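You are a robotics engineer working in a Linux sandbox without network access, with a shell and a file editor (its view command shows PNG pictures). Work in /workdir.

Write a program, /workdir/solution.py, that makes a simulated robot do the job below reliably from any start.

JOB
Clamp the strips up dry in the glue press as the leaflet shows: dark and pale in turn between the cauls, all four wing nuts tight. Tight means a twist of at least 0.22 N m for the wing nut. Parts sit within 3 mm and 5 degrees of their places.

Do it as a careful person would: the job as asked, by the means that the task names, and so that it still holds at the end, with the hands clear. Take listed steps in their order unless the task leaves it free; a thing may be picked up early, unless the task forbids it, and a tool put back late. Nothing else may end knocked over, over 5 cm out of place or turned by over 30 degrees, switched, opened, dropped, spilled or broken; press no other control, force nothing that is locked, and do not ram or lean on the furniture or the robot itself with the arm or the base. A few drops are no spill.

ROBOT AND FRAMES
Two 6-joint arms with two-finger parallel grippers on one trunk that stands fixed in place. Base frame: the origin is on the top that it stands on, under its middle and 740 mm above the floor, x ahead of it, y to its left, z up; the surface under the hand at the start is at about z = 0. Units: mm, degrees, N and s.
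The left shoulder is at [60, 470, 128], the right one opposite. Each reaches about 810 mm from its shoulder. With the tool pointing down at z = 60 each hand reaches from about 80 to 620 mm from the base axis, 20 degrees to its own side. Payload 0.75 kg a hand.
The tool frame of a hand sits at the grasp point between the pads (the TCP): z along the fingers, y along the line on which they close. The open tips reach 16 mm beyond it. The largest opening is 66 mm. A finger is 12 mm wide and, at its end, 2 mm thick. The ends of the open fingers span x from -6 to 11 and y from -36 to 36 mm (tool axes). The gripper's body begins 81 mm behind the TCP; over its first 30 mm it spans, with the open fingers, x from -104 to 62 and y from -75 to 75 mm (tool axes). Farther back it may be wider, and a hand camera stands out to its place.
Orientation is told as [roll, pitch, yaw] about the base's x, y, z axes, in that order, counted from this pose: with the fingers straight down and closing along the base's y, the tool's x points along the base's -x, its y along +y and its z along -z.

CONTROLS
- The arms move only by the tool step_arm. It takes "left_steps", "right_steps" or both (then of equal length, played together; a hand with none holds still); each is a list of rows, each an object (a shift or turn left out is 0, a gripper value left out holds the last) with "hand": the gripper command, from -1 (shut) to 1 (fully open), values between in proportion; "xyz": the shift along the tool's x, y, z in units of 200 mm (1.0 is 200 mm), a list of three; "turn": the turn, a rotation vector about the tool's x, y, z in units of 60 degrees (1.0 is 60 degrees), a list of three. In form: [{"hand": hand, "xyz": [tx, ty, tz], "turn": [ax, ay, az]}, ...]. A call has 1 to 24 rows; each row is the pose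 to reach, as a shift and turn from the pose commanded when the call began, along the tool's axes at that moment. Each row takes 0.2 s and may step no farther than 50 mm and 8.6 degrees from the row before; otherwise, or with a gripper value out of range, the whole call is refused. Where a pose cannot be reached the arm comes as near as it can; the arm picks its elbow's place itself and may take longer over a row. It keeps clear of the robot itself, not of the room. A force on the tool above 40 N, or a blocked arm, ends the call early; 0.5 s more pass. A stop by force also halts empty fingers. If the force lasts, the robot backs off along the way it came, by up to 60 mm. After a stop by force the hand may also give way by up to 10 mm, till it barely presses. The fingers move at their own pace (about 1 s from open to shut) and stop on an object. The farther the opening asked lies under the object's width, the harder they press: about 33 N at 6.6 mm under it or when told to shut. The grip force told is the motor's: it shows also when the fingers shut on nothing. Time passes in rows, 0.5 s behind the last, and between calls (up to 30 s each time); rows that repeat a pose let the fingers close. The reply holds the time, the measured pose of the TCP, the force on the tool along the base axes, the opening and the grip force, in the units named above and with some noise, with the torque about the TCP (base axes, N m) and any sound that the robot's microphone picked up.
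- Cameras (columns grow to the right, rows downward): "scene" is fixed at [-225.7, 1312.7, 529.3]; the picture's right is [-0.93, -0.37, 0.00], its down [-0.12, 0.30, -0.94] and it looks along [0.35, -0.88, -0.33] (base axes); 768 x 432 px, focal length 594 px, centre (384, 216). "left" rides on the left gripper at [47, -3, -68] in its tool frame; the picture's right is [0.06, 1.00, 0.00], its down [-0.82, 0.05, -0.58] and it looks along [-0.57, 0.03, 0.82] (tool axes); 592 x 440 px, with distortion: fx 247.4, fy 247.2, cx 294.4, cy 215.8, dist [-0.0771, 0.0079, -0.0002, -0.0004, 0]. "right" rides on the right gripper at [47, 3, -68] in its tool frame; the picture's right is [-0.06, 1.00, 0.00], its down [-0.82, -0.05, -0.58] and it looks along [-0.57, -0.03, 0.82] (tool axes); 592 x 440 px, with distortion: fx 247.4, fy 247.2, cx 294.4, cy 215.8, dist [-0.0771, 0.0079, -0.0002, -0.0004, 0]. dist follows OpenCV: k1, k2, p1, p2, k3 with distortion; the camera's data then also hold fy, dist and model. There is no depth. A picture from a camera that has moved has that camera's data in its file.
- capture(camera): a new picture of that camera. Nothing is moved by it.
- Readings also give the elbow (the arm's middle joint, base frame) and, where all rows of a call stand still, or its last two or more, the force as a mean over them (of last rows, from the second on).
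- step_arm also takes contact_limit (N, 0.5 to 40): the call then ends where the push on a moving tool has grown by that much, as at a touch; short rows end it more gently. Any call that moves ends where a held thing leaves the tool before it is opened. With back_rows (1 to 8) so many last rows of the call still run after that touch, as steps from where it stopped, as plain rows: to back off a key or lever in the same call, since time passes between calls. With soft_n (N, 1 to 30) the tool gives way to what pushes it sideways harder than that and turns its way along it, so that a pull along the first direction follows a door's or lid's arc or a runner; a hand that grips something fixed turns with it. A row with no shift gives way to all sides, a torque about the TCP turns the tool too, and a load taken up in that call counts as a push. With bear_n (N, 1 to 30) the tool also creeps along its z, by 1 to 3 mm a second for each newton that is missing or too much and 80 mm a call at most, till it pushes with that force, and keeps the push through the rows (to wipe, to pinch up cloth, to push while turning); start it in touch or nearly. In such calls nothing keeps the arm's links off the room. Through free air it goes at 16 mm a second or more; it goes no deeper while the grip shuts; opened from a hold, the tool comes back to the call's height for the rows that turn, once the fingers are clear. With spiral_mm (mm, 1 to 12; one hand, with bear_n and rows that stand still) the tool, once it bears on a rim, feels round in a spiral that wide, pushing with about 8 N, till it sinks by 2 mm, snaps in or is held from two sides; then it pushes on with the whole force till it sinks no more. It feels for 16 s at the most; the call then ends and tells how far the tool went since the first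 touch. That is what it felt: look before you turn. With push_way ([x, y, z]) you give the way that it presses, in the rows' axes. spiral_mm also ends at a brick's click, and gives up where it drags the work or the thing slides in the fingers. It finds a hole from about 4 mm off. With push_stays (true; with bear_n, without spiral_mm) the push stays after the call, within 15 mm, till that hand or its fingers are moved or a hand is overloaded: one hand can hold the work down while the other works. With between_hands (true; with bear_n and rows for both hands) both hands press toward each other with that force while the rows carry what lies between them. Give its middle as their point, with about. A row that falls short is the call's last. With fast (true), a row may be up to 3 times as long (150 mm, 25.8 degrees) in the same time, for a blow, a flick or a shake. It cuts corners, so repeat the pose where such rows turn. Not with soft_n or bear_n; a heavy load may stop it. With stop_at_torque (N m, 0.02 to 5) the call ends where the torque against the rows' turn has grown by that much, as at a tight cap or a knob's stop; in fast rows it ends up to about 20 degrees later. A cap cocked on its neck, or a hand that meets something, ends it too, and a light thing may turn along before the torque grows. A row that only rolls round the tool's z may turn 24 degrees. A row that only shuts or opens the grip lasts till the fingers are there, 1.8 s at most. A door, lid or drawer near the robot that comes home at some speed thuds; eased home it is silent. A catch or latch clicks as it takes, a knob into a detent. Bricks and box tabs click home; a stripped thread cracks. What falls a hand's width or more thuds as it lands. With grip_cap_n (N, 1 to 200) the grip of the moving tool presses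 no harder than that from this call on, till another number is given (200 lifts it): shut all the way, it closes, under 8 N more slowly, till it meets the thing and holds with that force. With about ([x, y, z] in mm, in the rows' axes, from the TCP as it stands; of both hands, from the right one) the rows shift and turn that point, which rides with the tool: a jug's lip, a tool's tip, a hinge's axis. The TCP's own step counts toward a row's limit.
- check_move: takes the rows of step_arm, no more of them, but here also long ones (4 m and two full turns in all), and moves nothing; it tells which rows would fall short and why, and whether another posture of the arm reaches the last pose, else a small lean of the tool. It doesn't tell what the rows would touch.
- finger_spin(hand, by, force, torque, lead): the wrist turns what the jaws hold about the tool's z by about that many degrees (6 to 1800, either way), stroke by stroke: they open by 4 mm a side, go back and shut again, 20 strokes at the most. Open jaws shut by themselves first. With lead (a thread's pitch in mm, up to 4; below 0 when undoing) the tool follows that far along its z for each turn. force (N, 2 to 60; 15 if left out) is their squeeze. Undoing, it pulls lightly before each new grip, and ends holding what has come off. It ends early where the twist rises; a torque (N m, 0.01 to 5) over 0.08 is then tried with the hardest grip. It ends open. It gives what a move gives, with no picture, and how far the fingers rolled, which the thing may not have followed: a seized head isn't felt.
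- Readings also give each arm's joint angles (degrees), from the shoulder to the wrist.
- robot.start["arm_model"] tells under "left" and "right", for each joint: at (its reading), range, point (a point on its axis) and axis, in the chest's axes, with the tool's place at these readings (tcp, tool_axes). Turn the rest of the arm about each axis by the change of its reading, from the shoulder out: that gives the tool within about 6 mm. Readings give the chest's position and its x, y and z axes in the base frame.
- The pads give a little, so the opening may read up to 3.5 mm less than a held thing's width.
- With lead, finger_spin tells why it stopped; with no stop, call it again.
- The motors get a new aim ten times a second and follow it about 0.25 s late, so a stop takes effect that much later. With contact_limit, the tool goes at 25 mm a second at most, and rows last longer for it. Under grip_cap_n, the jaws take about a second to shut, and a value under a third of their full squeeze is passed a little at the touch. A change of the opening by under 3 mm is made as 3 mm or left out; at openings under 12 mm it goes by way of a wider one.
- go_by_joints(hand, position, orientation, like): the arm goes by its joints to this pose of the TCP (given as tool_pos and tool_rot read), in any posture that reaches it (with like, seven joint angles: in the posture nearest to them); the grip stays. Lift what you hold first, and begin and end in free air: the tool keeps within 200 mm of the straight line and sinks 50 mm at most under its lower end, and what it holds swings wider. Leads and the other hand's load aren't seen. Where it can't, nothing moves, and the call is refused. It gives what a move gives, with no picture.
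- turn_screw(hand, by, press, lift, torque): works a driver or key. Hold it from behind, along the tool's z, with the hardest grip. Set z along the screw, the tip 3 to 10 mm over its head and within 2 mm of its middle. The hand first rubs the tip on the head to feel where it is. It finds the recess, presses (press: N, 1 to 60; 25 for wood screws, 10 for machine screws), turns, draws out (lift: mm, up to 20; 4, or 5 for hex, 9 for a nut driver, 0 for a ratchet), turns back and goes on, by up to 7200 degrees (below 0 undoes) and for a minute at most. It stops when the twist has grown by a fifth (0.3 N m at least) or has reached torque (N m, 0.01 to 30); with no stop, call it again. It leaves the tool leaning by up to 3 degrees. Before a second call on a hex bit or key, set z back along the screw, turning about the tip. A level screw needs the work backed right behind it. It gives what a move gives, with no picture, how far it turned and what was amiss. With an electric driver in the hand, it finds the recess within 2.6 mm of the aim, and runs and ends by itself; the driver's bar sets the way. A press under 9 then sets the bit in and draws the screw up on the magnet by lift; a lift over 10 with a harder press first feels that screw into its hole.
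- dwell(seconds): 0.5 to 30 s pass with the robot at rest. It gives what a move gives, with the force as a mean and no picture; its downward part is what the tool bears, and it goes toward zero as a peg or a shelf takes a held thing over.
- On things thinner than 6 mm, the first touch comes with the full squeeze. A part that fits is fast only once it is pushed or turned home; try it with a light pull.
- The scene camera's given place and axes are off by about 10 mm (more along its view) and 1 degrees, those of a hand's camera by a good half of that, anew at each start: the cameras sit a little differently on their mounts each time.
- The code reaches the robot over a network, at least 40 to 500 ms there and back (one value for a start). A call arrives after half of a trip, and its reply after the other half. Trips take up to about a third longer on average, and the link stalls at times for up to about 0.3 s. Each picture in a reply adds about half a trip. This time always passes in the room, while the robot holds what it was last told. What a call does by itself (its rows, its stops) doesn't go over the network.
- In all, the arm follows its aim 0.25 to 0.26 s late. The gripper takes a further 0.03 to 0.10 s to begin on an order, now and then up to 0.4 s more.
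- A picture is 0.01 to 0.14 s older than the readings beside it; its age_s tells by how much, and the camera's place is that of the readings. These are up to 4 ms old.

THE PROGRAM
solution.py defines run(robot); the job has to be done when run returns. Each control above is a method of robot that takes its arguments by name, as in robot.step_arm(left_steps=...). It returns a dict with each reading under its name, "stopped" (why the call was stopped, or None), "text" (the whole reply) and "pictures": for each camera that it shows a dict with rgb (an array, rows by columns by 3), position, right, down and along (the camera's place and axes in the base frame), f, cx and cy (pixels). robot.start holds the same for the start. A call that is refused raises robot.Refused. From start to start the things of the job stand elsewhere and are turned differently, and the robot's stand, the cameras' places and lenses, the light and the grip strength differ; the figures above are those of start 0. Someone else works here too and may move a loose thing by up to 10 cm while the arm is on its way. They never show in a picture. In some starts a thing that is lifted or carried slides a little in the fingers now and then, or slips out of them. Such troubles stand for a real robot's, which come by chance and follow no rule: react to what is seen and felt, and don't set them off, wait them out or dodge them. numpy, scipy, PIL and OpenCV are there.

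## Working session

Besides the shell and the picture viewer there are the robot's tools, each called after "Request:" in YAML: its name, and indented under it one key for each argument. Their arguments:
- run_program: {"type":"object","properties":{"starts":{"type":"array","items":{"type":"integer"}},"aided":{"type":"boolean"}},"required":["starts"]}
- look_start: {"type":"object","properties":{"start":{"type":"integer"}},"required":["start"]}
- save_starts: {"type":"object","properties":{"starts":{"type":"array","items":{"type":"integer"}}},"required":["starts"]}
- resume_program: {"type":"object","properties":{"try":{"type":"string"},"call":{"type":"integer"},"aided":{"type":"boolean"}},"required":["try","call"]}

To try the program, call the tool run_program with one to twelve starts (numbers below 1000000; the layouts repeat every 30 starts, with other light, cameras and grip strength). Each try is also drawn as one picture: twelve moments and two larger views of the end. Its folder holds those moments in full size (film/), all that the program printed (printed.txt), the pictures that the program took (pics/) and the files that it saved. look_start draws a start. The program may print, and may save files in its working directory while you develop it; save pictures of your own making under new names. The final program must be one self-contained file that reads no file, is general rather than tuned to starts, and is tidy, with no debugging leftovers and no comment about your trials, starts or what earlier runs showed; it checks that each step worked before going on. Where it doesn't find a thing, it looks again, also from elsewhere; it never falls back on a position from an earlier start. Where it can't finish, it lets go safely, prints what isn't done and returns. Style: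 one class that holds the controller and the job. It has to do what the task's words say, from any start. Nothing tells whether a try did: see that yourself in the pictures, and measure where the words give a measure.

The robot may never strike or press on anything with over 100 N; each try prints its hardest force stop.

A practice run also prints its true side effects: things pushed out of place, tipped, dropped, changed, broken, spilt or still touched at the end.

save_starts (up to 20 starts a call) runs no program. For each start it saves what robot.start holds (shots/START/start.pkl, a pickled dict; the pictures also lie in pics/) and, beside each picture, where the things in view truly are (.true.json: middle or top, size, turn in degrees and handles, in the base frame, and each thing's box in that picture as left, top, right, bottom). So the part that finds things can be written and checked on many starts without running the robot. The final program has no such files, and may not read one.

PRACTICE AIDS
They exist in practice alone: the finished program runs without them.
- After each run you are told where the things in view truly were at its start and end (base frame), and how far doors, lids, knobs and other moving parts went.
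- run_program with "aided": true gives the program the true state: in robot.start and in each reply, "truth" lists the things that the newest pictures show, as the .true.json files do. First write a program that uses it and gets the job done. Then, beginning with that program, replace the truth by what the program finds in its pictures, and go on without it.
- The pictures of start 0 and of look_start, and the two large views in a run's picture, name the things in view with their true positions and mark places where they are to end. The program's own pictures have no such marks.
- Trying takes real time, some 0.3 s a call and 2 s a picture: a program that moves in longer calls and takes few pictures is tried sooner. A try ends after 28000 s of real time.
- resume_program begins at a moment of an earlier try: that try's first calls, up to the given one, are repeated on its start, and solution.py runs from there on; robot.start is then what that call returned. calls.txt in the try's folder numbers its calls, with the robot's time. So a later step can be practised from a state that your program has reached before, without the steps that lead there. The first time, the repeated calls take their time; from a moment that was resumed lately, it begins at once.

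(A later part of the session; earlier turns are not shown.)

View /workdir/v/m.png

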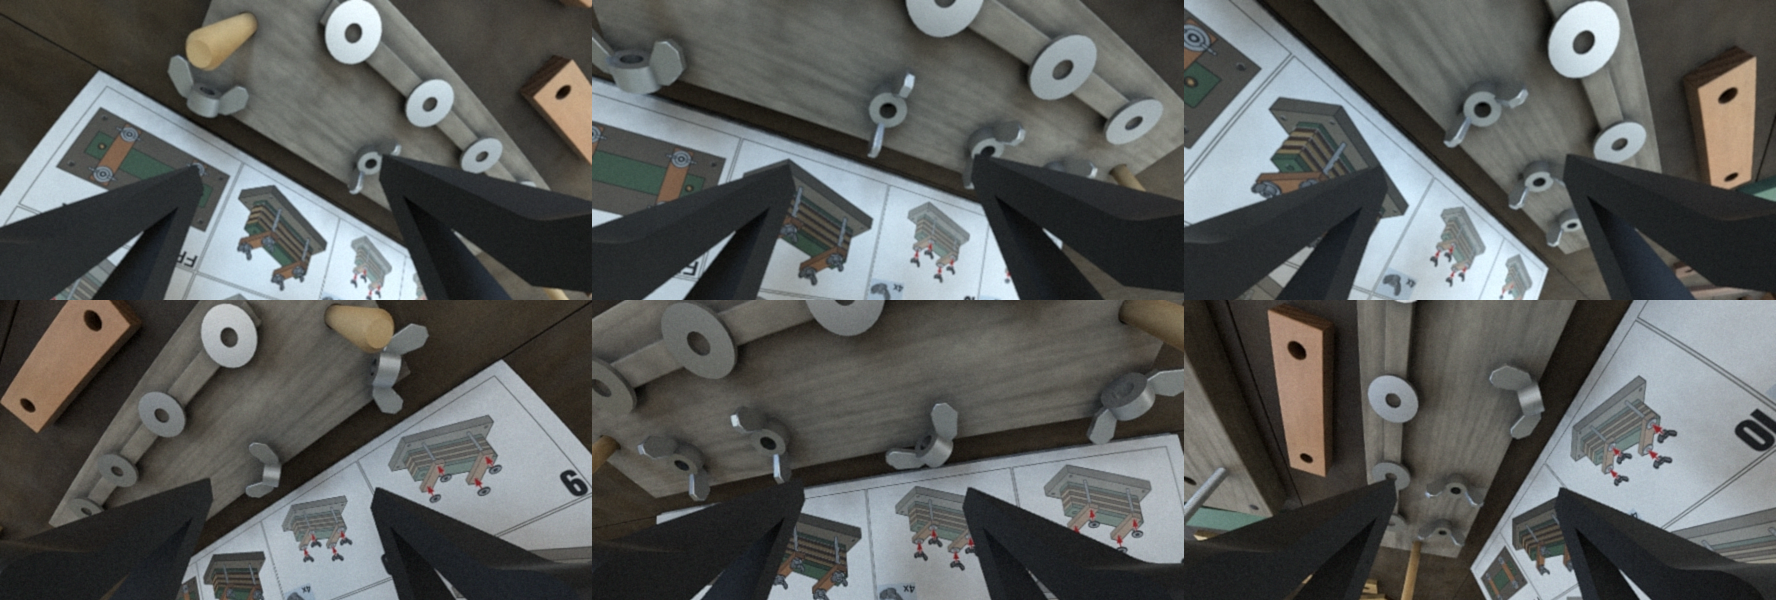

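```bash
cd /workdir; wc -l src/*.py; cat src/p1_geometry.py src/p2_shapes.py
```

```text
  187 src/p1_geometry.py
  188 src/p2_shapes.py
  198 src/p3_state.py
  184 src/p4_vision.py
  119 src/p5_motion.py
  139 src/p6_plan.py
  137 src/p7_find.py
  303 src/p8_job.py
 1455 total
"""Clamp dark and pale strips up dry in the glue press.

The arms read their own place poorly, so the hand cameras do the measuring: the
edges of known shapes are fitted to each picture, and one Kalman filter holds the
errors of both arms and the poses of all parts.  Lengths are in mm, angles in
degrees, poses are 4 x 4 matrices, and a twist is a shift followed by a turn.
"""
import itertools
import math
from types import SimpleNamespace

import cv2
import numpy as np
from scipy.ndimage import gaussian_filter1d
from scipy.spatial import ConvexHull
from scipy.spatial.transform import Rotation

RAD = math.pi / 180
UP = np.array([0.0, 0.0, 1.0])


class Trouble(Exception):
    """A step did not work; the message says which."""


class Record(SimpleNamespace):
    """Plain data that is compared by identity."""

    __eq__, __ne__, __hash__ = object.__eq__, object.__ne__, object.__hash__


# ---------------------------------------------------------------- geometry

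def frame(position=(0, 0, 0), turn=(0, 0, 0)):
    pose = np.eye(4)
    pose[:3, :3] = cv2.Rodrigues(np.asarray(turn, float) * RAD)[0]
    pose[:3, 3] = position
    return pose


def turned(x=0, y=0, z=0):
    return frame(turn=(x, y, z))


def shifted(pose, shift):
    pose = pose.copy()
    pose[:3, 3] += shift
    return pose


def twisted(pose, twist, pivot):
    """The pose turned about a point and shifted, all in its parent's frame."""
    return frame(pivot + twist[:3], twist[3:]) @ shifted(pose, -pivot)


def inverse(pose):
    result = np.eye(4)
    result[:3, :3] = pose[:3, :3].T
    result[:3, 3] = -pose[:3, 3] @ pose[:3, :3]
    return result


def apply(pose, points):
    return np.asarray(points, float) @ pose[:3, :3].T + pose[:3, 3]


def turn_between(start, end):
    return Rotation.from_matrix(end[:3, :3] @ start[:3, :3].T).as_rotvec(degrees=True)


def blend(start, end, share):
    twist = np.r_[end[:3, 3] - start[:3, 3], turn_between(start, end)]
    return twisted(start, share * twist, start[:3, 3])


def size(vector):
    return float(np.linalg.norm(vector))


def unit(vector):
    return np.asarray(vector, float) / size(vector)


def heading(vector):
    return math.atan2(vector[1], vector[0]) / RAD


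def lean(pose):
    """How far the z axis of a pose is from the vertical."""
    return math.acos(min(1.0, abs(pose[2, 2]))) / RAD


def lever(axes, origin, centre):
    """Matrix that restates a twist about origin, along axes, as one about centre."""
    matrix = np.zeros((6, 6))
    matrix[:3, :3] = matrix[3:, 3:] = axes
    matrix[:3, 3:] = np.cross(axes.T, centre - origin).T * RAD
    return matrix


def project(view, points):
    """Pixels of base-frame points; those out of the lens's field go far outside."""
    local = apply(inverse(view.camera), points)
    depth = np.maximum(local[..., 2], 1.0)
    x, y = np.clip(local[..., 0] / depth, -3, 3), np.clip(local[..., 1] / depth, -3, 3)
    r = x * x + y * y
    k1, k2, p1, p2, k3 = view.distortion
    gain = 1 + r * (k1 + r * (k2 + r * k3))
    u = x * gain + 2 * p1 * x * y + p2 * (r + 2 * x * x)
    v = y * gain + 2 * p2 * x * y + p1 * (r + 2 * y * y)
    pixels = np.stack([u, v], -1) * view.focal + view.centre
    pixels[local[..., 2] < 10] = -1e3
    return pixels


def in_picture(view, pixels, border=5):
    return ((pixels > border) & (pixels < np.array(view.rgb.shape[1::-1]) - 1 - border)).all(-1)


def sample(image, pixels):
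    pixels = pixels.astype(np.float32)
    return cv2.remap(image, pixels[..., 0], pixels[..., 1], cv2.INTER_LINEAR,
                     borderMode=cv2.BORDER_REPLICATE)


# -------------------------------------------------------------------- arms

UPPER_ARM, FOREARM, HAND_LENGTH = (60.0, 0.0, 300.0), 300.0, 200.0
REACH = 603.0
JOINT_LOW = np.array([-120, -100, 12, -120, 12, -170])
JOINT_HIGH = np.array([120, 67, 170, 120, 122, 170])
TOOL_DOWN = turned(y=180)
FLANGE = frame((HAND_LENGTH, 0, 0), (0, 90, 0))
PINCH = np.array([4.0, 0.0, 12.0])
FINGERTIP = 15.5
OPEN = 66.0


def joint_frames(side, q):
    """Frames of the six joints and of the tool, seen from the shoulder."""
    links = [turned(z=-side * q[0]), turned(y=q[1]), frame(UPPER_ARM, (0, q[2] - 90, 0)),
             frame((FOREARM, 0, 0), (-side * q[3], 0, 0)), turned(y=q[4]),
             turned(x=-side * q[5]), FLANGE]
    return list(itertools.accumulate(links, np.matmul))


def joint_twists(side, frames, centre):
    """Twist about centre that one degree of each joint gives, one to a column."""
    axes = np.array([sign * pose[:3, axis] for pose, axis, sign in
                     zip(frames, (2, 1, 1, 0, 1, 0), (-side, 1, 1, -side, 1, -side))])
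    origins = np.array([pose[:3, 3] for pose in frames[:6]])
    return np.hstack([np.cross(axes, centre - origins) * RAD, axes]).T


def joint_angles(side, tool):
    """Elbow-up joint angles for a tool pose seen from the shoulder, and the stretch."""
    x, y, z = tool[:3, 3] - HAND_LENGTH * tool[:3, 2]
    upper, crank = size(UPPER_ARM), math.atan2(UPPER_ARM[0], UPPER_ARM[2])
    stretch = math.sqrt(x * x + y * y + z * z)
    bend = math.acos(max(-1, min(1, (stretch ** 2 - upper ** 2 - FOREARM ** 2) / (2 * upper * FOREARM))))
    swing = math.atan2(y, x)
    shoulder = (math.atan2(math.hypot(x, y), z) - crank
                - math.atan2(FOREARM * math.sin(bend), upper + FOREARM * math.cos(bend)))
    forearm = turned(z=swing / RAD) @ turned(y=(shoulder + bend + crank) / RAD - 90)
    wrist = forearm[:3, :3].T @ tool[:3, :3] @ FLANGE[:3, :3].T
    q = [-side * swing, shoulder, bend + crank, -side * math.atan2(wrist[1, 0], -wrist[2, 0]),
         math.acos(max(-1, min(1, wrist[0, 0]))), -side * math.atan2(wrist[0, 1], wrist[0, 2])]
    return np.array(q) / RAD, stretch


def joint_lag(side, q):
    """How far each joint sags under the arm's weight, and how far friction holds it back."""
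    frames = joint_frames(side, q)
    masses = ((frames[2][:3, 3], 0.8), (frames[3][:3, 3], 0.5), (apply(frames[6], (-15, 0, -110)), 0.9))
    torque = np.zeros(6)
    for (point, mass), carried_by in zip(masses, (2, 3, 6)):
        torque[:carried_by] -= joint_twists(side, frames, point)[2, :carried_by] / RAD * mass * 9.81e-3
    sag = torque * (0, 0.11, 0.2, 0.5, 0.6, 0)
    friction = np.abs(torque) * (0, 0.07, 0.1, 0, 0.1, 0) + (0.2, 0.06, 0.08, 0.13, 0.08, 0.3)
    return sag, friction


def hand_pose(position, facing=0, tilt=0):
    """Tool pose with the camera looking toward facing and the fingers tilted that way."""
    return frame(position, (0, 0, facing)) @ turned(y=-tilt) @ TOOL_DOWN


# ------------------------------------------------------------------ shapes
# An edge is a row of samples: point, tangent, the way to its darker side, weight.

def line(start, end, darker=(0, 0, 0), weight=1.0):
    start, end = np.array(start, float), np.array(end, float)
    length, tangent = size(end - start), unit(end - start)
    trim = min(1.5, length / 4)
    along = np.linspace(trim, length - trim, int(length) + 1)[:, None]
    return np.hstack([start + along * tangent, np.tile(np.r_[tangent, darker, weight], (len(along), 1))])


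def ring(centre, radius, darker=0, weight=1.0):
    """A level circle; darker is 1 for its outside, -1 for its inside, 0 if unknown."""
    angles = np.linspace(0, 2 * math.pi, int(radius * 8), endpoint=False)
    out = np.c_[np.cos(angles), np.sin(angles), 0 * angles]
    return np.c_[centre + radius * out, np.cross(UP, out), darker * out, np.full(len(out), weight)]


def outline(length, width, z):
    a, b = length / 2, width / 2
    return ([line((-a, s * b, z), (a, s * b, z), (0, s, 0)) for s in (1, -1)]
            + [line((s * a, -b, z), (s * a, b, z), (s, 0, 0), max(1, a / b / 2)) for s in (1, -1)])


def box(xs, ys, zs):
    return np.array(list(itertools.product(xs, ys, zs)), float)


def post(x, y, radius, zs):
    return np.array([(x + radius * math.cos(a), y + radius * math.sin(a), z)
                     for a in np.arange(12) * math.pi / 6 for z in zs])


def make_shape(solids, edges=(), rounds=(), spacing=5.0):
    """Convex solids given by their corners, sharp edges, and upright cones (x, y, r0, z0, r1, z1)."""
    hulls, cloud = [ConvexHull(corners) for corners in solids], []
    for hull in hulls:
        for a, b, c in hull.points[hull.simplices]:
            steps = np.linspace(0, 1, int(max(size(b - a), size(c - a), size(c - b)) / spacing) + 2)
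            s, t = (grid.reshape(-1, 1) for grid in np.meshgrid(steps, steps))
            cloud.append((a + s * (b - a) + t * (c - a))[(s + t)[:, 0] < 1.001])
    cloud, corners = np.vstack(cloud), np.vstack(solids)
    cloud = cloud[np.unique(np.round(cloud / (0.7 * spacing)), axis=0, return_index=True)[1]]
    centre = (corners.min(0) + corners.max(0)) / 2
    return Record(planes=[np.unique(np.round(hull.equations, 4), axis=0) for hull in hulls],
                  bounds=[(hull.min_bound, hull.max_bound) for hull in hulls],
                  corners=corners, cloud=np.vstack([cloud, corners]), centre=centre,
                  radius=np.linalg.norm(corners - centre, axis=1).max(),
                  edges=np.vstack([np.zeros((0, 10)), *edges]), rounds=rounds)


def plank_shape(length, width, thickness, hole_at, hole):
    half = thickness / 2
    holes = [ring((s * hole_at, 0, half), hole, -1, 3) for s in (1, -1)]
    shape = make_shape([box((-length / 2, length / 2), (-width / 2, width / 2), (-half, half))],
                       outline(length, width, half) + holes)
    shape.width, shape.thickness = width, thickness
    shape.keys = np.array([(hole_at, 0, -half), (-hole_at, 0, -half)])
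    return shape


def nut_shape():
    wing = [(8, 11), (14.5, 22.5), (19.5, 23), (23, 19.5), (23, 11.5), (12, 3), (9, 2.5)]
    solids = [post(0, 0, 9, (0, 11))]
    edges = [ring((0, 0, z), radius, darker) for z in (0, 11) for radius, darker in ((9, 0), (4, -1))]
    for s in (1, -1):
        solids.append(np.array([(s * r, y, z) for r, z in wing for y in (2, -2)]))
        edges += [line((s * a[0], y, a[1]), (s * b[0], y, b[1])) for y in (2, -2) for a, b in zip(wing, wing[1:])]
    shape = make_shape(solids, edges, [(0, 0, 9, 0, 9, 11)], 3.0)
    shape.keys = np.zeros((1, 3))
    return shape


def pin_shape():
    ends = np.vstack([post(0, 0, 3.4, (-51, 51)), post(0, 0, 5, (-45, 45))])
    shape = make_shape([ends], [ring((0, 0, -51), 3.5, 1, 3), ring((0, 0, 51), 3.5)],
                       [(0, 0, 5, -44, 5, 44), (0, 0, 3.5, -51, 5, -45), (0, 0, 5, 45, 3.5, 51)], 3.0)
    shape.keys = np.array([(0, 0, -51.0)])
    return shape


def washer_shape():
    shape = make_shape([post(0, 0, 14, (-1.5, 1.5))],
                       [ring((0, 0, 1.5), 14, 1), ring((0, 0, 1.5), 4.3, -1, 2)], spacing=3.0)
    shape.keys = np.array([(0, 0, -1.5)])
    return shape


def finger_shape():
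    """The finger on the tool's +y side, with the face of its tip at y = 0."""
    tip, knuckle = box((-1.3, 8.5), (0, 1.8), [FINGERTIP]), box((-22.2, 20.2), (5.7, 26.2), [-42])
    return make_shape([np.vstack([tip, knuckle]), np.vstack([knuckle, box((-33, 33), (2, 28), (-58, -84))])])


PRESS_TOP, STUD_TOP, RACK_TOP, HOLE_DEPTH = 28.0, 141.5, 18.0, 22.0
PIN_TOP, STACK_TOP = 108.5, 112.0
STUDS = [(x, y) for y in (64, -64) for x in (-42, 42)]
PIN_HOLES = [(0, 88), (0, -88)]
RACK_ROW = (93, 31, -31, -93)

PRESS = make_shape(
    [box((-62, 62), (-125, 125), (0, PRESS_TOP))] + [post(x, y, 4, (PRESS_TOP, STUD_TOP)) for x, y in STUDS],
    outline(124, 250, PRESS_TOP) + [ring((x, y, PRESS_TOP), 5.5, -1, 3) for x, y in PIN_HOLES]
    + [ring((x, y, PRESS_TOP), 4, -1, 3) for x in (48, -48) for y in (110, -110)],
    [(x, y, 4, PRESS_TOP + 3, 4, STUD_TOP - 2) for x, y in STUDS])
RACK = make_shape([box((-50, 50), (-160, 160), (0, RACK_TOP)), box((-33, -23), (-112, 112), (RACK_TOP, 26))],
                  outline(100, 320, RACK_TOP))
LEAFLET = make_shape([np.vstack([box((58, 230), (-230, 230), [0]), box((195, 230), (-230, 230), [270])])],
                     spacing=8.0)
MAST = make_shape([post(0, 0, 60, (0, 60)), np.vstack([post(0, 0, 35, [60]), post(-100, 0, 35, [500])])],
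                  spacing=10.0)
ARM_FOOT = make_shape([post(0, 0, 115, (0, 22)), post(0, 0, 75, (22, 170))], spacing=10.0)
PALM = make_shape([box((-41, 26), (-78, 78), (-120, -82)), box((-24, 24), (-52, 52), (-84, -66)),
                   box((-38, 38), (-38, 38), (-235, -120)), box((-124, -40), (-23, 23), (-148, -94)),
                   box((43, 61), (-11, 11), (-88, -66))], spacing=10.0)
FINGER = finger_shape()
STRIP, CAUL = plank_shape(210, 44, 10, 88, 5.5), plank_shape(210, 44, 12, 88, 5.5)
BATTEN = plank_shape(116, 28, 16, 42, 5)
PIN, WASHER, NUT = pin_shape(), washer_shape(), nut_shape()


def finger_outline(width):
    """The edges of both fingers that stand out against a bright wall, in the tool frame."""
    edges = []
    for s in (1, -1):
        for start, end, darker in (((-3.31, 0.41, 10), (-19.68, 5.01, -35), (0, 1, 0)),
                                   ((9.65, 4.1, 10), (14.74, 14.74, -15), (0, -1, -1))):
            ends = (np.array([start, end]) + (0, width / 2, 0)) * (1, s, 1)
            edges.append(line(*ends, unit(darker) * (1, s, 1)))
    return Record(planes=[], edges=np.vstack(edges), rounds=(), centre=np.zeros(3), radius=60.0)


def hand_parts(width):
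    """The hand's solids as (pose in the tool frame, shape)."""
    finger = frame((0, width / 2, 0))
    return [(finger, FINGER), (np.diag([1, -1, 1, 1]) @ finger, FINGER), (np.eye(4), PALM)]


def limbs(rounds, eye):
    """The outlines that upright cones show to an eye."""
    edges = []
    for x, y, low_radius, low, high_radius, high in rounds:
        share = (low_radius + (high_radius - low_radius) * (eye[2] - low) / (high - low)) / size(eye[:2] - (x, y))
        for s in (1, -1) if abs(share) < 0.8 else ():
            out = turned(z=heading(eye[:2] - (x, y)) + s * math.acos(share) / RAD)[:3, 0]
            edges.append(line((x, y, low) + low_radius * out, (x, y, high) + high_radius * out))
    return edges


def crossing(planes, eye, points, grow):
    """Where sight lines (0 at the eye, 1 at the point) enter and leave a solid; inf if they miss."""
    slope = (points - eye) @ planes[:, :3].T
    at = (grow - planes[:, :3] @ eye - planes[:, 3]) / np.where(np.abs(slope) < 1e-9, 1e-9, slope)
    enter, leave = np.where(slope < 0, at, -1e9).max(1), np.where(slope >= 0, at, 1e9).min(1)
    hit = (enter < leave) & (leave > 0)
    return np.where(hit, enter, np.inf), np.where(hit, leave, np.inf)


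def visible(eye, points, bodies):
    """Which points are neither hidden by a body nor seen close past its outline."""
    seen = np.ones(len(points), bool)
    lengths = np.linalg.norm(points - eye, axis=1)
    for pose, shape in bodies:
        offset = apply(pose, shape.centre) - eye
        along = np.clip((points - eye) @ offset / lengths, 0, lengths)
        near = np.flatnonzero(seen & (offset @ offset - along * (2 * (points - eye) @ offset / lengths - along)
                                      < (shape.radius + 2) ** 2))
        local_eye, local = apply(inverse(pose), eye), apply(inverse(pose), points[near])
        for planes in shape.planes if len(near) else ():
            seen[near] &= (((1 - crossing(planes, local_eye, local, -0.3)[0]) * lengths[near] < 0.5)
                           & (crossing(planes, local_eye, local, 1.5)[1] > 1))
    return seen


def gap_to(cloud, parts, most=30.0):
    """The least distance from a cloud of points to solids given as (pose, shape)."""
    gap = most
    for pose, shape in parts:
        offsets = cloud - apply(pose, shape.centre)
        local = apply(inverse(pose), cloud[np.einsum("ij,ij->i", offsets, offsets) < (shape.radius + most) ** 2])
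        for planes, (low, high) in zip(shape.planes, shape.bounds):
            margin = max(gap, 0)
            near = local[((local > low - margin) & (local < high + margin)).all(1)]
            if len(near):
                gap = min(gap, (near @ planes[:, :3].T + planes[:, 3]).max(1).min())
    return gap
```

```bash
cd /workdir; cat src/p3_state.py src/p4_vision.py
```

```text
# --------------------------------------------------------------------- job
# Spreads are standard deviations of a twist.

SLACK = np.array([0.4, 0.4, 0.4, 0.08, 0.08, 0.08])
GRAIN = np.array([0.06, 0.06, 0.06, 0.03, 0.03, 0.03])
SLIPS = ((1.5, 0.3, 1.5, 1, 3, 1), (6, 0.5, 6, 2, 15, 2))
FAINT, SEEN, SURE = 0.32, 0.45, 0.62
HOVER = 45.0
PLANKS = {"green caul": (CAUL, 2), "dark strip": (STRIP, 3), "pale strip": (STRIP, 3), "cross batten": (BATTEN, 2)}
LAYERS = ["green caul"] + ["dark strip", "pale strip"] * 3 + ["green caul"]


def flat(shift, turn):
    """Spread of a thing that lies on a known level."""
    return np.array([shift, shift, 0.1, 0.03, 0.03, turn])


def stand_in(shape):
    """A thing that is still being looked for."""
    return Record(shape=shape, slot=True, holder=None, placed=False)


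def make_grip(point, facing, tilt, width, opening, cost=0.0, play=0.0, about=np.eye(4)):
    """A tool pose in a thing's frame that pinches point; it may be raised by play to clear the table."""
    tool = about @ hand_pose((0, 0, 0), facing, tilt)
    return Record(tool=shifted(tool, point - apply(tool, PINCH)), width=width, opening=opening, play=play,
                  cost=cost)


def make_goal(pose, rise, spare=0.0, cost=0.0):
    return Record(pose=pose, rise=rise, spare=spare, cost=cost)


def plank_grips(shape):
    return [make_grip((along, 0, low - shape.thickness / 2), facing, tilt, shape.width, shape.width + spare,
                      (tilt / 25) ** 2 + abs(along) / 15 + (11 - spare) / 4 + (low - 4) / 3, 6)
            for facing in (0, 180) for tilt in range(-30, 41, 5) for spare in (11, 6)
            for along in (0, -18, 18, -40, 40)[:5 if shape is BATTEN else 3] for low in (4, 12)[:1 + (shape is BATTEN)]]


def touch_grips(shape):
    """The fingertips on a plank's upper face, to slide it: spread along it, or shut."""
    top = shape.thickness / 2 + FINGERTIP - PINCH[2]
    return ([make_grip((0, 0, top), facing, tilt, 0, 40, (tilt / 25) ** 2)
             for facing in (90, 270) for tilt in range(-30, 41, 10)]
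            + [make_grip((along, 0, top + 1), facing, tilt, 0, 4, 3 + (tilt / 25) ** 2 + abs(along) / 10)
               for facing in range(0, 360, 30) for tilt in (-30, 0, 20, 40) for along in (0, -25, 25)])


def pin_grips():
    return [make_grip((0, 0, end * 31), facing, tilt, 10, 26, (tilt / 30) ** 2, 3.5, turned(x=90 - 90 * end))
            for end in (1, -1) for facing in range(0, 360, 15) for tilt in (0, 10, 20, 30, 40, 50)]


def washer_grips():
    return [make_grip((0, 0, 0), facing, tilt, 28, 38, (tilt / 25) ** 2, 4.5)
            for facing in range(0, 360, 15) for tilt in range(0, 36, 5)]


class GluePress:
    """Controls both arms and does the job."""

    def __init__(self, robot):
        self.robot = robot
        self.random = np.random.default_rng(0)
        self.cov = np.zeros((0, 0))
        self.blocks, self.things, self.views = [], [], []
        self.press = self.rack = None
        self.arms = [self.new_arm("left", 1), self.new_arm("right", -1)]

    # ------------------------------------------------------------ estimate

    def new_block(self, pose, spread, **more):
        """Six more unknowns for the filter: a pose in its parent's frame."""
        block = Record(slot=slice(len(self.cov), len(self.cov) + 6), **more)
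        self.cov = np.pad(self.cov, (0, 6))
        self.blocks.append(block)
        self.assume(block, pose, spread)
        return block

    def assume(self, block, pose, spread, pivot=(0, 0, 0)):
        """Start a block afresh; its twists turn about the pivot, given in its own frame."""
        block.pose, block.pivot = pose, np.array(pivot, float)
        self.cov[block.slot] = self.cov[:, block.slot] = 0
        self.doubt(block, spread)

    def doubt(self, block, spread):
        self.cov[block.slot, block.slot] += np.diag(np.square(spread))

    def new_thing(self, name, shape, pose, spread):
        thing = self.new_block(pose, spread, name=name, shape=shape, holder=None, placed=False, lost=False)
        self.things.append(thing)
        return thing

    def new_arm(self, name, side):
        start = self.robot.start
        read = self.read_tool(start, name)
        arm = Record(name=name, side=side, shoulder=frame((60, side * 470, 128)), offset=np.zeros(6),
                     width=start[name + "_width"], asked=OPEN, at_work=True, wall=590.0,
                     way=np.ones(6), trim=np.zeros((2, 6)),
                     told_mount=inverse(read) @ self.read_camera(start["pictures"][name]))
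        arm.q = self.read_joints(arm, read)
        arm.joints = self.new_block(None, np.zeros(6))
        arm.base, arm.mount = self.new_block(arm.shoulder, GRAIN), self.new_block(arm.told_mount, GRAIN)
        arm.slack = self.new_block(np.eye(4), SLACK)
        self.doubt_arm(arm)
        # The hand starts out commanded level, and sags below that.
        arm.command = self.read_joints(arm, hand_pose(read[:3, 3] + 7.8 * UP, start[name + "_tool_rot"][2]))
        return arm

    def doubt_arm(self, arm):
        self.assume(arm.joints, None, (1.5, 1.5, 1.5, 3, 3, 3))
        self.assume(arm.base, arm.base.pose, (5, 5, 4, 0.4, 0.4, 0))
        self.assume(arm.mount, arm.mount.pose, (5, 5, 7, 0.5, 0.5, 0.5))

    @staticmethod
    def read_tool(reply, name):
        roll, pitch, yaw = reply[name + "_tool_rot"]
        return frame(reply[name + "_tool_pos"], (0, 0, yaw)) @ turned(y=pitch) @ turned(x=roll) @ TOOL_DOWN

    @staticmethod
    def read_camera(picture):
        axes = np.array([picture["right"], picture["down"], picture["along"]], float).T
        return frame(picture["position"], Rotation.from_matrix(axes).as_rotvec(degrees=True))

    @staticmethod
    def read_joints(arm, read):
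        return joint_angles(arm.side, inverse(arm.shoulder) @ read)[0]

    def note_joints(self, arm, q):
        """Take new joint readings; what the arm model leaves unexplained fades with the way gone."""
        keep = math.exp(-np.abs(q - arm.q).max() / 15)
        arm.q, arm.slack.pose = q, blend(np.eye(4), arm.slack.pose, keep)
        self.cov[arm.slack.slot] *= keep
        self.cov[:, arm.slack.slot] *= keep
        self.doubt(arm.slack, SLACK * math.sqrt(1 - keep ** 2))

    def tool(self, arm, q=None):
        """Where the tool truly is at these joint readings."""
        q = arm.q if q is None else q
        return arm.base.pose @ joint_frames(arm.side, q + arm.offset)[-1] @ arm.slack.pose

    def where(self, thing):
        return self.tool(thing.holder) @ thing.pose if thing.holder else thing.pose

    def held(self, arm):
        return next((thing for thing in self.things if thing.holder is arm), None)

    def influence(self, block, arm, centre):
        """How the filter's unknowns twist a block (riding on an arm, or not) about centre."""
        matrix, parent = np.zeros((6, len(self.cov))), np.eye(4)
        if arm:
            frames = [arm.base.pose @ pose for pose in joint_frames(arm.side, arm.q + arm.offset)]
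            parent = frames[-1] @ arm.slack.pose
            matrix[:, arm.joints.slot] = joint_twists(arm.side, frames, centre)
            matrix[:, arm.base.slot] = lever(np.eye(3), arm.base.pose[:3, 3], centre)
            matrix[:, arm.slack.slot] = lever(frames[-1][:3, :3], parent[:3, 3], centre)
        if block.slot:
            matrix[:, block.slot] = lever(parent[:3, :3], apply(parent @ block.pose, block.pivot), centre)
        return matrix

    def trial(self, view, thing):
        """Fit a thing to the arm's present view, within what the filter allows."""
        arm, pose = view.arm, self.where(thing)
        view.camera = self.tool(arm) @ arm.mount.pose
        pivot = apply(pose, thing.pivot)
        effect = self.influence(thing, thing.holder, pivot) - self.influence(arm.mount, arm, pivot)
        before = effect @ self.cov @ effect.T + np.diag(GRAIN ** 2)
        return Record(**vars(self.fit([view], thing, pose, pivot, before)), effect=effect, before=before)

    def learn(self, view, fit):
        gain = np.linalg.solve(fit.before, fit.effect @ self.cov).T
        change = gain @ fit.twist
        self.cov -= gain @ (fit.before - fit.cov) @ gain.T
        self.cov = (self.cov + self.cov.T) / 2
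        for block in self.blocks:
            if block.pose is not None:
                block.pose = twisted(block.pose, change[block.slot], apply(block.pose, block.pivot))
        for arm in self.arms:
            arm.offset = arm.offset + change[arm.joints.slot]
        view.camera = self.tool(view.arm) @ view.arm.mount.pose

    def measure(self, view, thing, least=SEEN, shifts=()):
        """Learn from a thing in a view if it matches; it may have moved by one of the shifts (spreads)."""
        cov, options = self.cov, []
        for rank, spread in enumerate([np.zeros(6), *shifts]):
            self.cov = cov.copy()
            self.doubt(thing, spread) if rank else None
            fit = self.trial(view, thing)
            share = min(1, (fit.count + 1) / (options[0][1].count + 1)) if rank else 1
            options.append((fit.match * share - 0.06 * rank, fit, self.cov))
        _, fit, self.cov = max(options, key=lambda option: option[0])
        if fit.match < least:
            self.cov = cov
            return None
        self.learn(view, fit)
        return fit

    # -------------------------------------------------------------- vision

    def snap(self, arm):
        picture = self.robot.capture(camera=arm.name)["pictures"][arm.name]
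        self.note_joints(arm, self.read_joints(arm, self.read_camera(picture) @ inverse(arm.told_mount)))
        other = self.other(arm)
        return Record(arm=arm, q=arm.q, width=arm.width, rgb=np.asarray(picture["rgb"])[..., :3].astype(np.uint8),
                      focal=np.array([picture["f"], picture.get("fy", picture["f"])]),
                      centre=np.array([picture["cx"], picture["cy"]]), distortion=picture.get("dist", [0] * 5),
                      camera=self.tool(arm) @ arm.mount.pose,
                      other_hand=[(self.tool(other) @ pose, shape) for pose, shape in hand_parts(other.width)])

    def look(self, arm):
        """Take a picture, and place the camera by the press and the rack."""
        view = self.snap(arm)
        for fixture in (self.press, self.rack):
            self.measure(view, fixture)
        return view

    def in_the_way(self, view, but=None):
        """Everything known that can hide something in a view."""
        tool = view.camera @ inverse(view.arm.mount.pose)
        return ([(tool @ pose, shape) for pose, shape in hand_parts(view.width)[:2]] + view.other_hand
                + [(self.where(thing), thing.shape) for thing in self.things if thing is not but and not thing.lost])

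    def marks(self, view, thing, pose, pivot, spacing=3.0):
        """Evenly spaced points on the edges that a thing at this pose would show in a view."""
        eye = view.camera[:3, 3]
        edges = np.vstack([thing.shape.edges, *limbs(thing.shape.rounds, apply(inverse(pose), eye))])
        pixels = project(view, apply(pose, edges[:, :3]))
        way = np.minimum(np.linalg.norm(np.diff(pixels, axis=0, prepend=0), axis=1), spacing).cumsum()
        keep = np.unique(way // spacing, return_index=True)[1]
        keep = keep[in_picture(view, pixels[keep])]
        own = [(pose, thing.shape)] if thing.slot is None else self.in_the_way(view, thing) + [(pose, thing.shape)]
        keep = keep[visible(eye, apply(pose, edges[keep, :3]), own)]
        edges, pixels, points = edges[keep], pixels[keep], apply(pose, edges[keep, :3])
        slopes = np.stack([project(view, points + 0.01 * axis) - pixels for axis in np.eye(3)], -1) / 0.01
        tangents, darker = (np.einsum("nij,nj->ni", slopes, edges[:, k:k + 3] @ pose[:3, :3].T) for k in (3, 6))
        normals = tangents[:, ::-1] * (-1, 1) / (np.linalg.norm(tangents, axis=1, keepdims=True) + 1e-9)
        polarity = np.sign((normals * darker).sum(1))
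        if thing.slot and (thing.holder or thing.placed):
            polarity = polarity * (edges[:, 9] > 2.5)
        pull = np.einsum("ni,nij->nj", normals, slopes)
        return Record(view=view, points=points, pixels=pixels, normals=normals, polarity=polarity,
                      weights=edges[:, 9], jacobian=np.c_[pull, np.cross(points - pivot, pull) * RAD])

    @staticmethod
    def probe(marks, reach):
        """The four strongest edges across each mark: their offsets in pixels, and strengths."""
        steps = np.arange(-reach - 3, reach + 3.01, 0.5)
        across = marks.pixels[:, None] + steps[:, None] * marks.normals[:, None]
        along = (marks.normals[:, ::-1] * (-1, 1))[:, None]
        light = cv2.LUT(marks.view.rgb, (np.arange(256, dtype=np.float32) / 255) ** 2.2)
        profile = sum(sample(light, across + k * along) for k in (-1, 0, 1)) / 3
        slope = 2 * gaussian_filter1d(profile, 1.6, axis=1, order=1)
        steep = np.sqrt((slope ** 2).mean(2))
        before, middle, after = steep[:, :-2], steep[:, 1:-1], steep[:, 2:]
        peaks = ((middle > before) & (middle >= after) & (np.abs(steps[1:-1]) <= reach)
                 & (slope.mean(2)[:, 1:-1] * marks.polarity[:, None] <= 0.2 * middle))
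        contrast = peaks * middle * 116 / (profile[:, 1:-1].mean(2) + 0.005) ** 0.545
        offsets = steps[1:-1] + np.clip((before - after) / 4 / np.minimum(before - 2 * middle + after, -1e-6), -0.3, 0.3)
        best = np.argsort(-contrast, 1)[:, :4]
        return np.take_along_axis(offsets, best, 1), np.clip((np.take_along_axis(contrast, best, 1) - 1.5) / 6, 0, 1)

    def edge_map(self, view, blur):
        """Blurred edge directions of a view, with and without their sense; the fingers are left out."""
        smooth = cv2.GaussianBlur(view.rgb.astype(np.float32), (0, 0), 1.0)
        gx, gy = cv2.Sobel(smooth, -1, 1, 0, scale=1 / 8), cv2.Sobel(smooth, -1, 0, 1, scale=1 / 8)
        power = (gx * gx + gy * gy).mean(2, keepdims=True) + 9
        field = np.dstack([gx.mean(2), gy.mean(2), (gx * gx - gy * gy).mean(2), 2 * (gx * gy).mean(2)])
        field[..., :2] *= np.sqrt(power - 8.99)
        return cv2.GaussianBlur(field / power, (0, 0), blur) * math.hypot(1, blur / 1.5)

    def hunt(self, all_marks, pivot, cov, doubt):
        """Random search, within a covariance, for the twist that lays the marks on edges."""
        values, vectors = np.linalg.eigh(cov)
        root, best = vectors * np.sqrt(np.maximum(values, 0)), np.zeros(6)
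        for scale, count in ((1.2, 2000), (0.4, 700), (0.12, 500)):
            draws = np.vstack([best, best + scale * self.random.standard_normal((count, 6))])
            twists = draws @ root.T
            turns = Rotation.from_rotvec(twists[:, 3:], degrees=True).as_matrix()
            score, total = 0, 0
            for marks in all_marks:
                points = (marks.points - pivot) @ turns.transpose(0, 2, 1) + (pivot + twists[:, :3])[:, None]
                pixels = project(marks.view, points)
                field = sample(self.edge_map(marks.view, max(0.7, doubt * scale / 6)), pixels)
                (nx, ny), signed = marks.normals.T, marks.polarity != 0
                wanted = np.c_[-marks.normals * marks.polarity[:, None], nx * nx - ny * ny, 2 * nx * ny]
                wanted *= (marks.weights * np.where(signed, 0.5, 1))[:, None]
                score = score + np.einsum("dnk,nk,dn->d", field, wanted, in_picture(marks.view, pixels))
                total += marks.weights.sum()
            best = draws[np.argmax(score / total - 0.004 * (draws ** 2).sum(1))]
        return root @ best

    def fit(self, views, thing, pose, pivot, cov):
        """The twist about pivot that lays a thing's edges on those in the views, and how well it does."""
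        def marks_at(twist, spacing=3.0):
            found = (self.marks(view, thing, twisted(pose, twist, pivot), pivot + twist[:3], spacing) for view in views)
            found = [marks for marks in found if len(marks.points)]
            return found if sum(len(marks.points) for marks in found) * spacing >= 30 else []

        fit = Record(twist=np.zeros(6), cov=cov, match=0.0, count=0, pose=pose)
        all_marks = marks_at(fit.twist)
        if not all_marks:
            return fit
        jacobian = np.vstack([marks.jacobian for marks in all_marks])
        doubt = math.sqrt(np.percentile(((jacobian @ cov) * jacobian).sum(1), 80))
        if doubt > 2.5:
            fit.twist = self.hunt(marks_at(fit.twist, 3.0 + len(jacobian) / 60) or all_marks, pivot, cov, doubt)
        for reach, widths in ((6, (2.5, 2.5, 1.5, 1.5)), (3, (1.0, 1.0, 0.7, 0.7, 0.7))):
            all_marks, start = marks_at(fit.twist), fit.twist
            if not all_marks:
                return fit
            jacobian = np.vstack([marks.jacobian for marks in all_marks])
            offsets, strengths = map(np.vstack, zip(*(self.probe(marks, reach) for marks in all_marks)))
            for width in widths:
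                misses = (jacobian @ (fit.twist - start))[:, None] - offsets
                shares = strengths * np.exp(-0.5 * (misses / width) ** 2)
                found = shares.sum(1)
                matches = found / (found + 0.15) * strengths.max(1)
                weights = matches / width ** 2 / (1 + len(found) / 100)
                information = (jacobian.T * weights) @ jacobian
                push = jacobian.T @ (weights * (shares * misses).sum(1) / (found + 1e-9))
                fit.cov = cov @ np.linalg.inv(np.eye(6) + information @ cov)
                fit.twist = fit.cov @ (information @ fit.twist - push)
        weights = np.concatenate([marks.weights for marks in all_marks])
        fit.match = float(np.average(matches, weights=weights))
        if hasattr(thing.shape, "thickness") and not thing.placed and (weights > 1).sum() > 8:
            # Only its ends and holes tell whether a plank has moved along itself.
            fit.match = min(fit.match, matches[weights > 1].mean() + 0.2)
        fit.count, fit.pose = len(matches), twisted(pose, fit.twist, pivot)
        return fit

    def scan(self, views, shape, level, centre, span, yaws, count, least=0.12, step=2.5):
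        """Likely poses of a flat shape whose edges lie at a level, best first, from a map seen from above."""
        edges = shape.edges[::max(1, len(shape.edges) // 120)]
        rim = int(np.linalg.norm(edges[:, :2], axis=1).max() / step) + 2
        xs, ys = (centre[k] + step * np.arange(-int(span[k] / step) - rim, int(span[k] / step) + rim + 1) for k in (0, 1))
        grid = np.stack(np.broadcast_arrays(xs[:, None], ys, level), -1)
        field, cover = np.zeros((len(xs), len(ys), 2), np.float32), 0.2
        for view in views:
            pixels, coarse = project(view, grid), grid[::3, ::3]
            seen = visible(view.camera[:3, 3], coarse.reshape(-1, 3), self.in_the_way(view))
            seen = cv2.resize(seen.reshape(coarse.shape[:2]).astype(np.uint8), grid.shape[1::-1])
            seen = cv2.erode(seen * in_picture(view, pixels), np.ones((5, 5)))
            weight = seen * ((view.camera[2, 3] - level) / np.linalg.norm(grid - view.camera[:3, 3], axis=2)) ** 2
            grey = cv2.GaussianBlur(sample(view.rgb.astype(np.float32).mean(2), pixels), (0, 0), 1.0)
            slope = np.dstack([cv2.Sobel(grey, -1, 0, 1, scale=1 / 8), cv2.Sobel(grey, -1, 1, 0, scale=1 / 8)])
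            field += slope * (weight / (np.linalg.norm(slope, axis=2) + 3))[..., None]
            cover = cover + weight
        field = cv2.split((field / cover[..., None]).astype(np.float32))
        scores = []
        for yaw in yaws:
            kernel, turn = np.zeros((2, 2 * rim + 1, 2 * rim + 1), np.float32), turned(z=yaw)
            cells = np.round(apply(turn, edges[:, :3])[:, :2] / step).astype(int) + rim
            for k in (0, 1):
                np.add.at(kernel[k], tuple(cells.T), -apply(turn, edges[:, 6:9])[:, k] * edges[:, 9] / edges[:, 9].sum())
            scores.append(sum(cv2.filter2D(field[k], -1, kernel[k]) for k in (0, 1))[rim:-rim, rim:-rim])
        score, best_yaw, poses = np.max(scores, 0), np.argmax(scores, 0), []
        while len(poses) < count and score.max() > least:
            i, j = np.unravel_index(score.argmax(), score.shape)
            poses.append(frame((xs[i + rim], ys[j + rim], level - shape.edges[0, 2]), (0, 0, yaws[best_yaw[i, j]])))
            cv2.circle(score, (int(j), int(i)), int(14 / step), 0, -1)
        return poses

    def confirm(self, views, thing, pose, spread):
        """Refine a likely pose in the views that show it best."""
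        shown = [len(self.marks(view, thing, pose, pose[:3, 3]).points) for view in views]
        best = [views[k] for k in np.argsort(shown)[::-1][:3]]
        fit = self.fit(best, thing, pose, pose[:3, 3], np.diag(np.square(spread)))
        fit.views = best
        return fit

    def colour(self, views, thing, pose):
        """The median colour of a plank's upper face."""
        high = thing.shape.corners.max(0)
        points = apply(pose, box(np.linspace(-0.6, 0.6, 13) * high[0], np.linspace(-0.6, 0.6, 5) * high[1], high[2:]))
        colours = []
        for view in views:
            pixels = project(view, points)
            seen = in_picture(view, pixels) & visible(view.camera[:3, 3], points, self.in_the_way(view, thing))
            colours += list(sample(view.rgb, pixels[None])[0][seen])
        return np.median(colours, 0) if len(colours) > 5 else None
```

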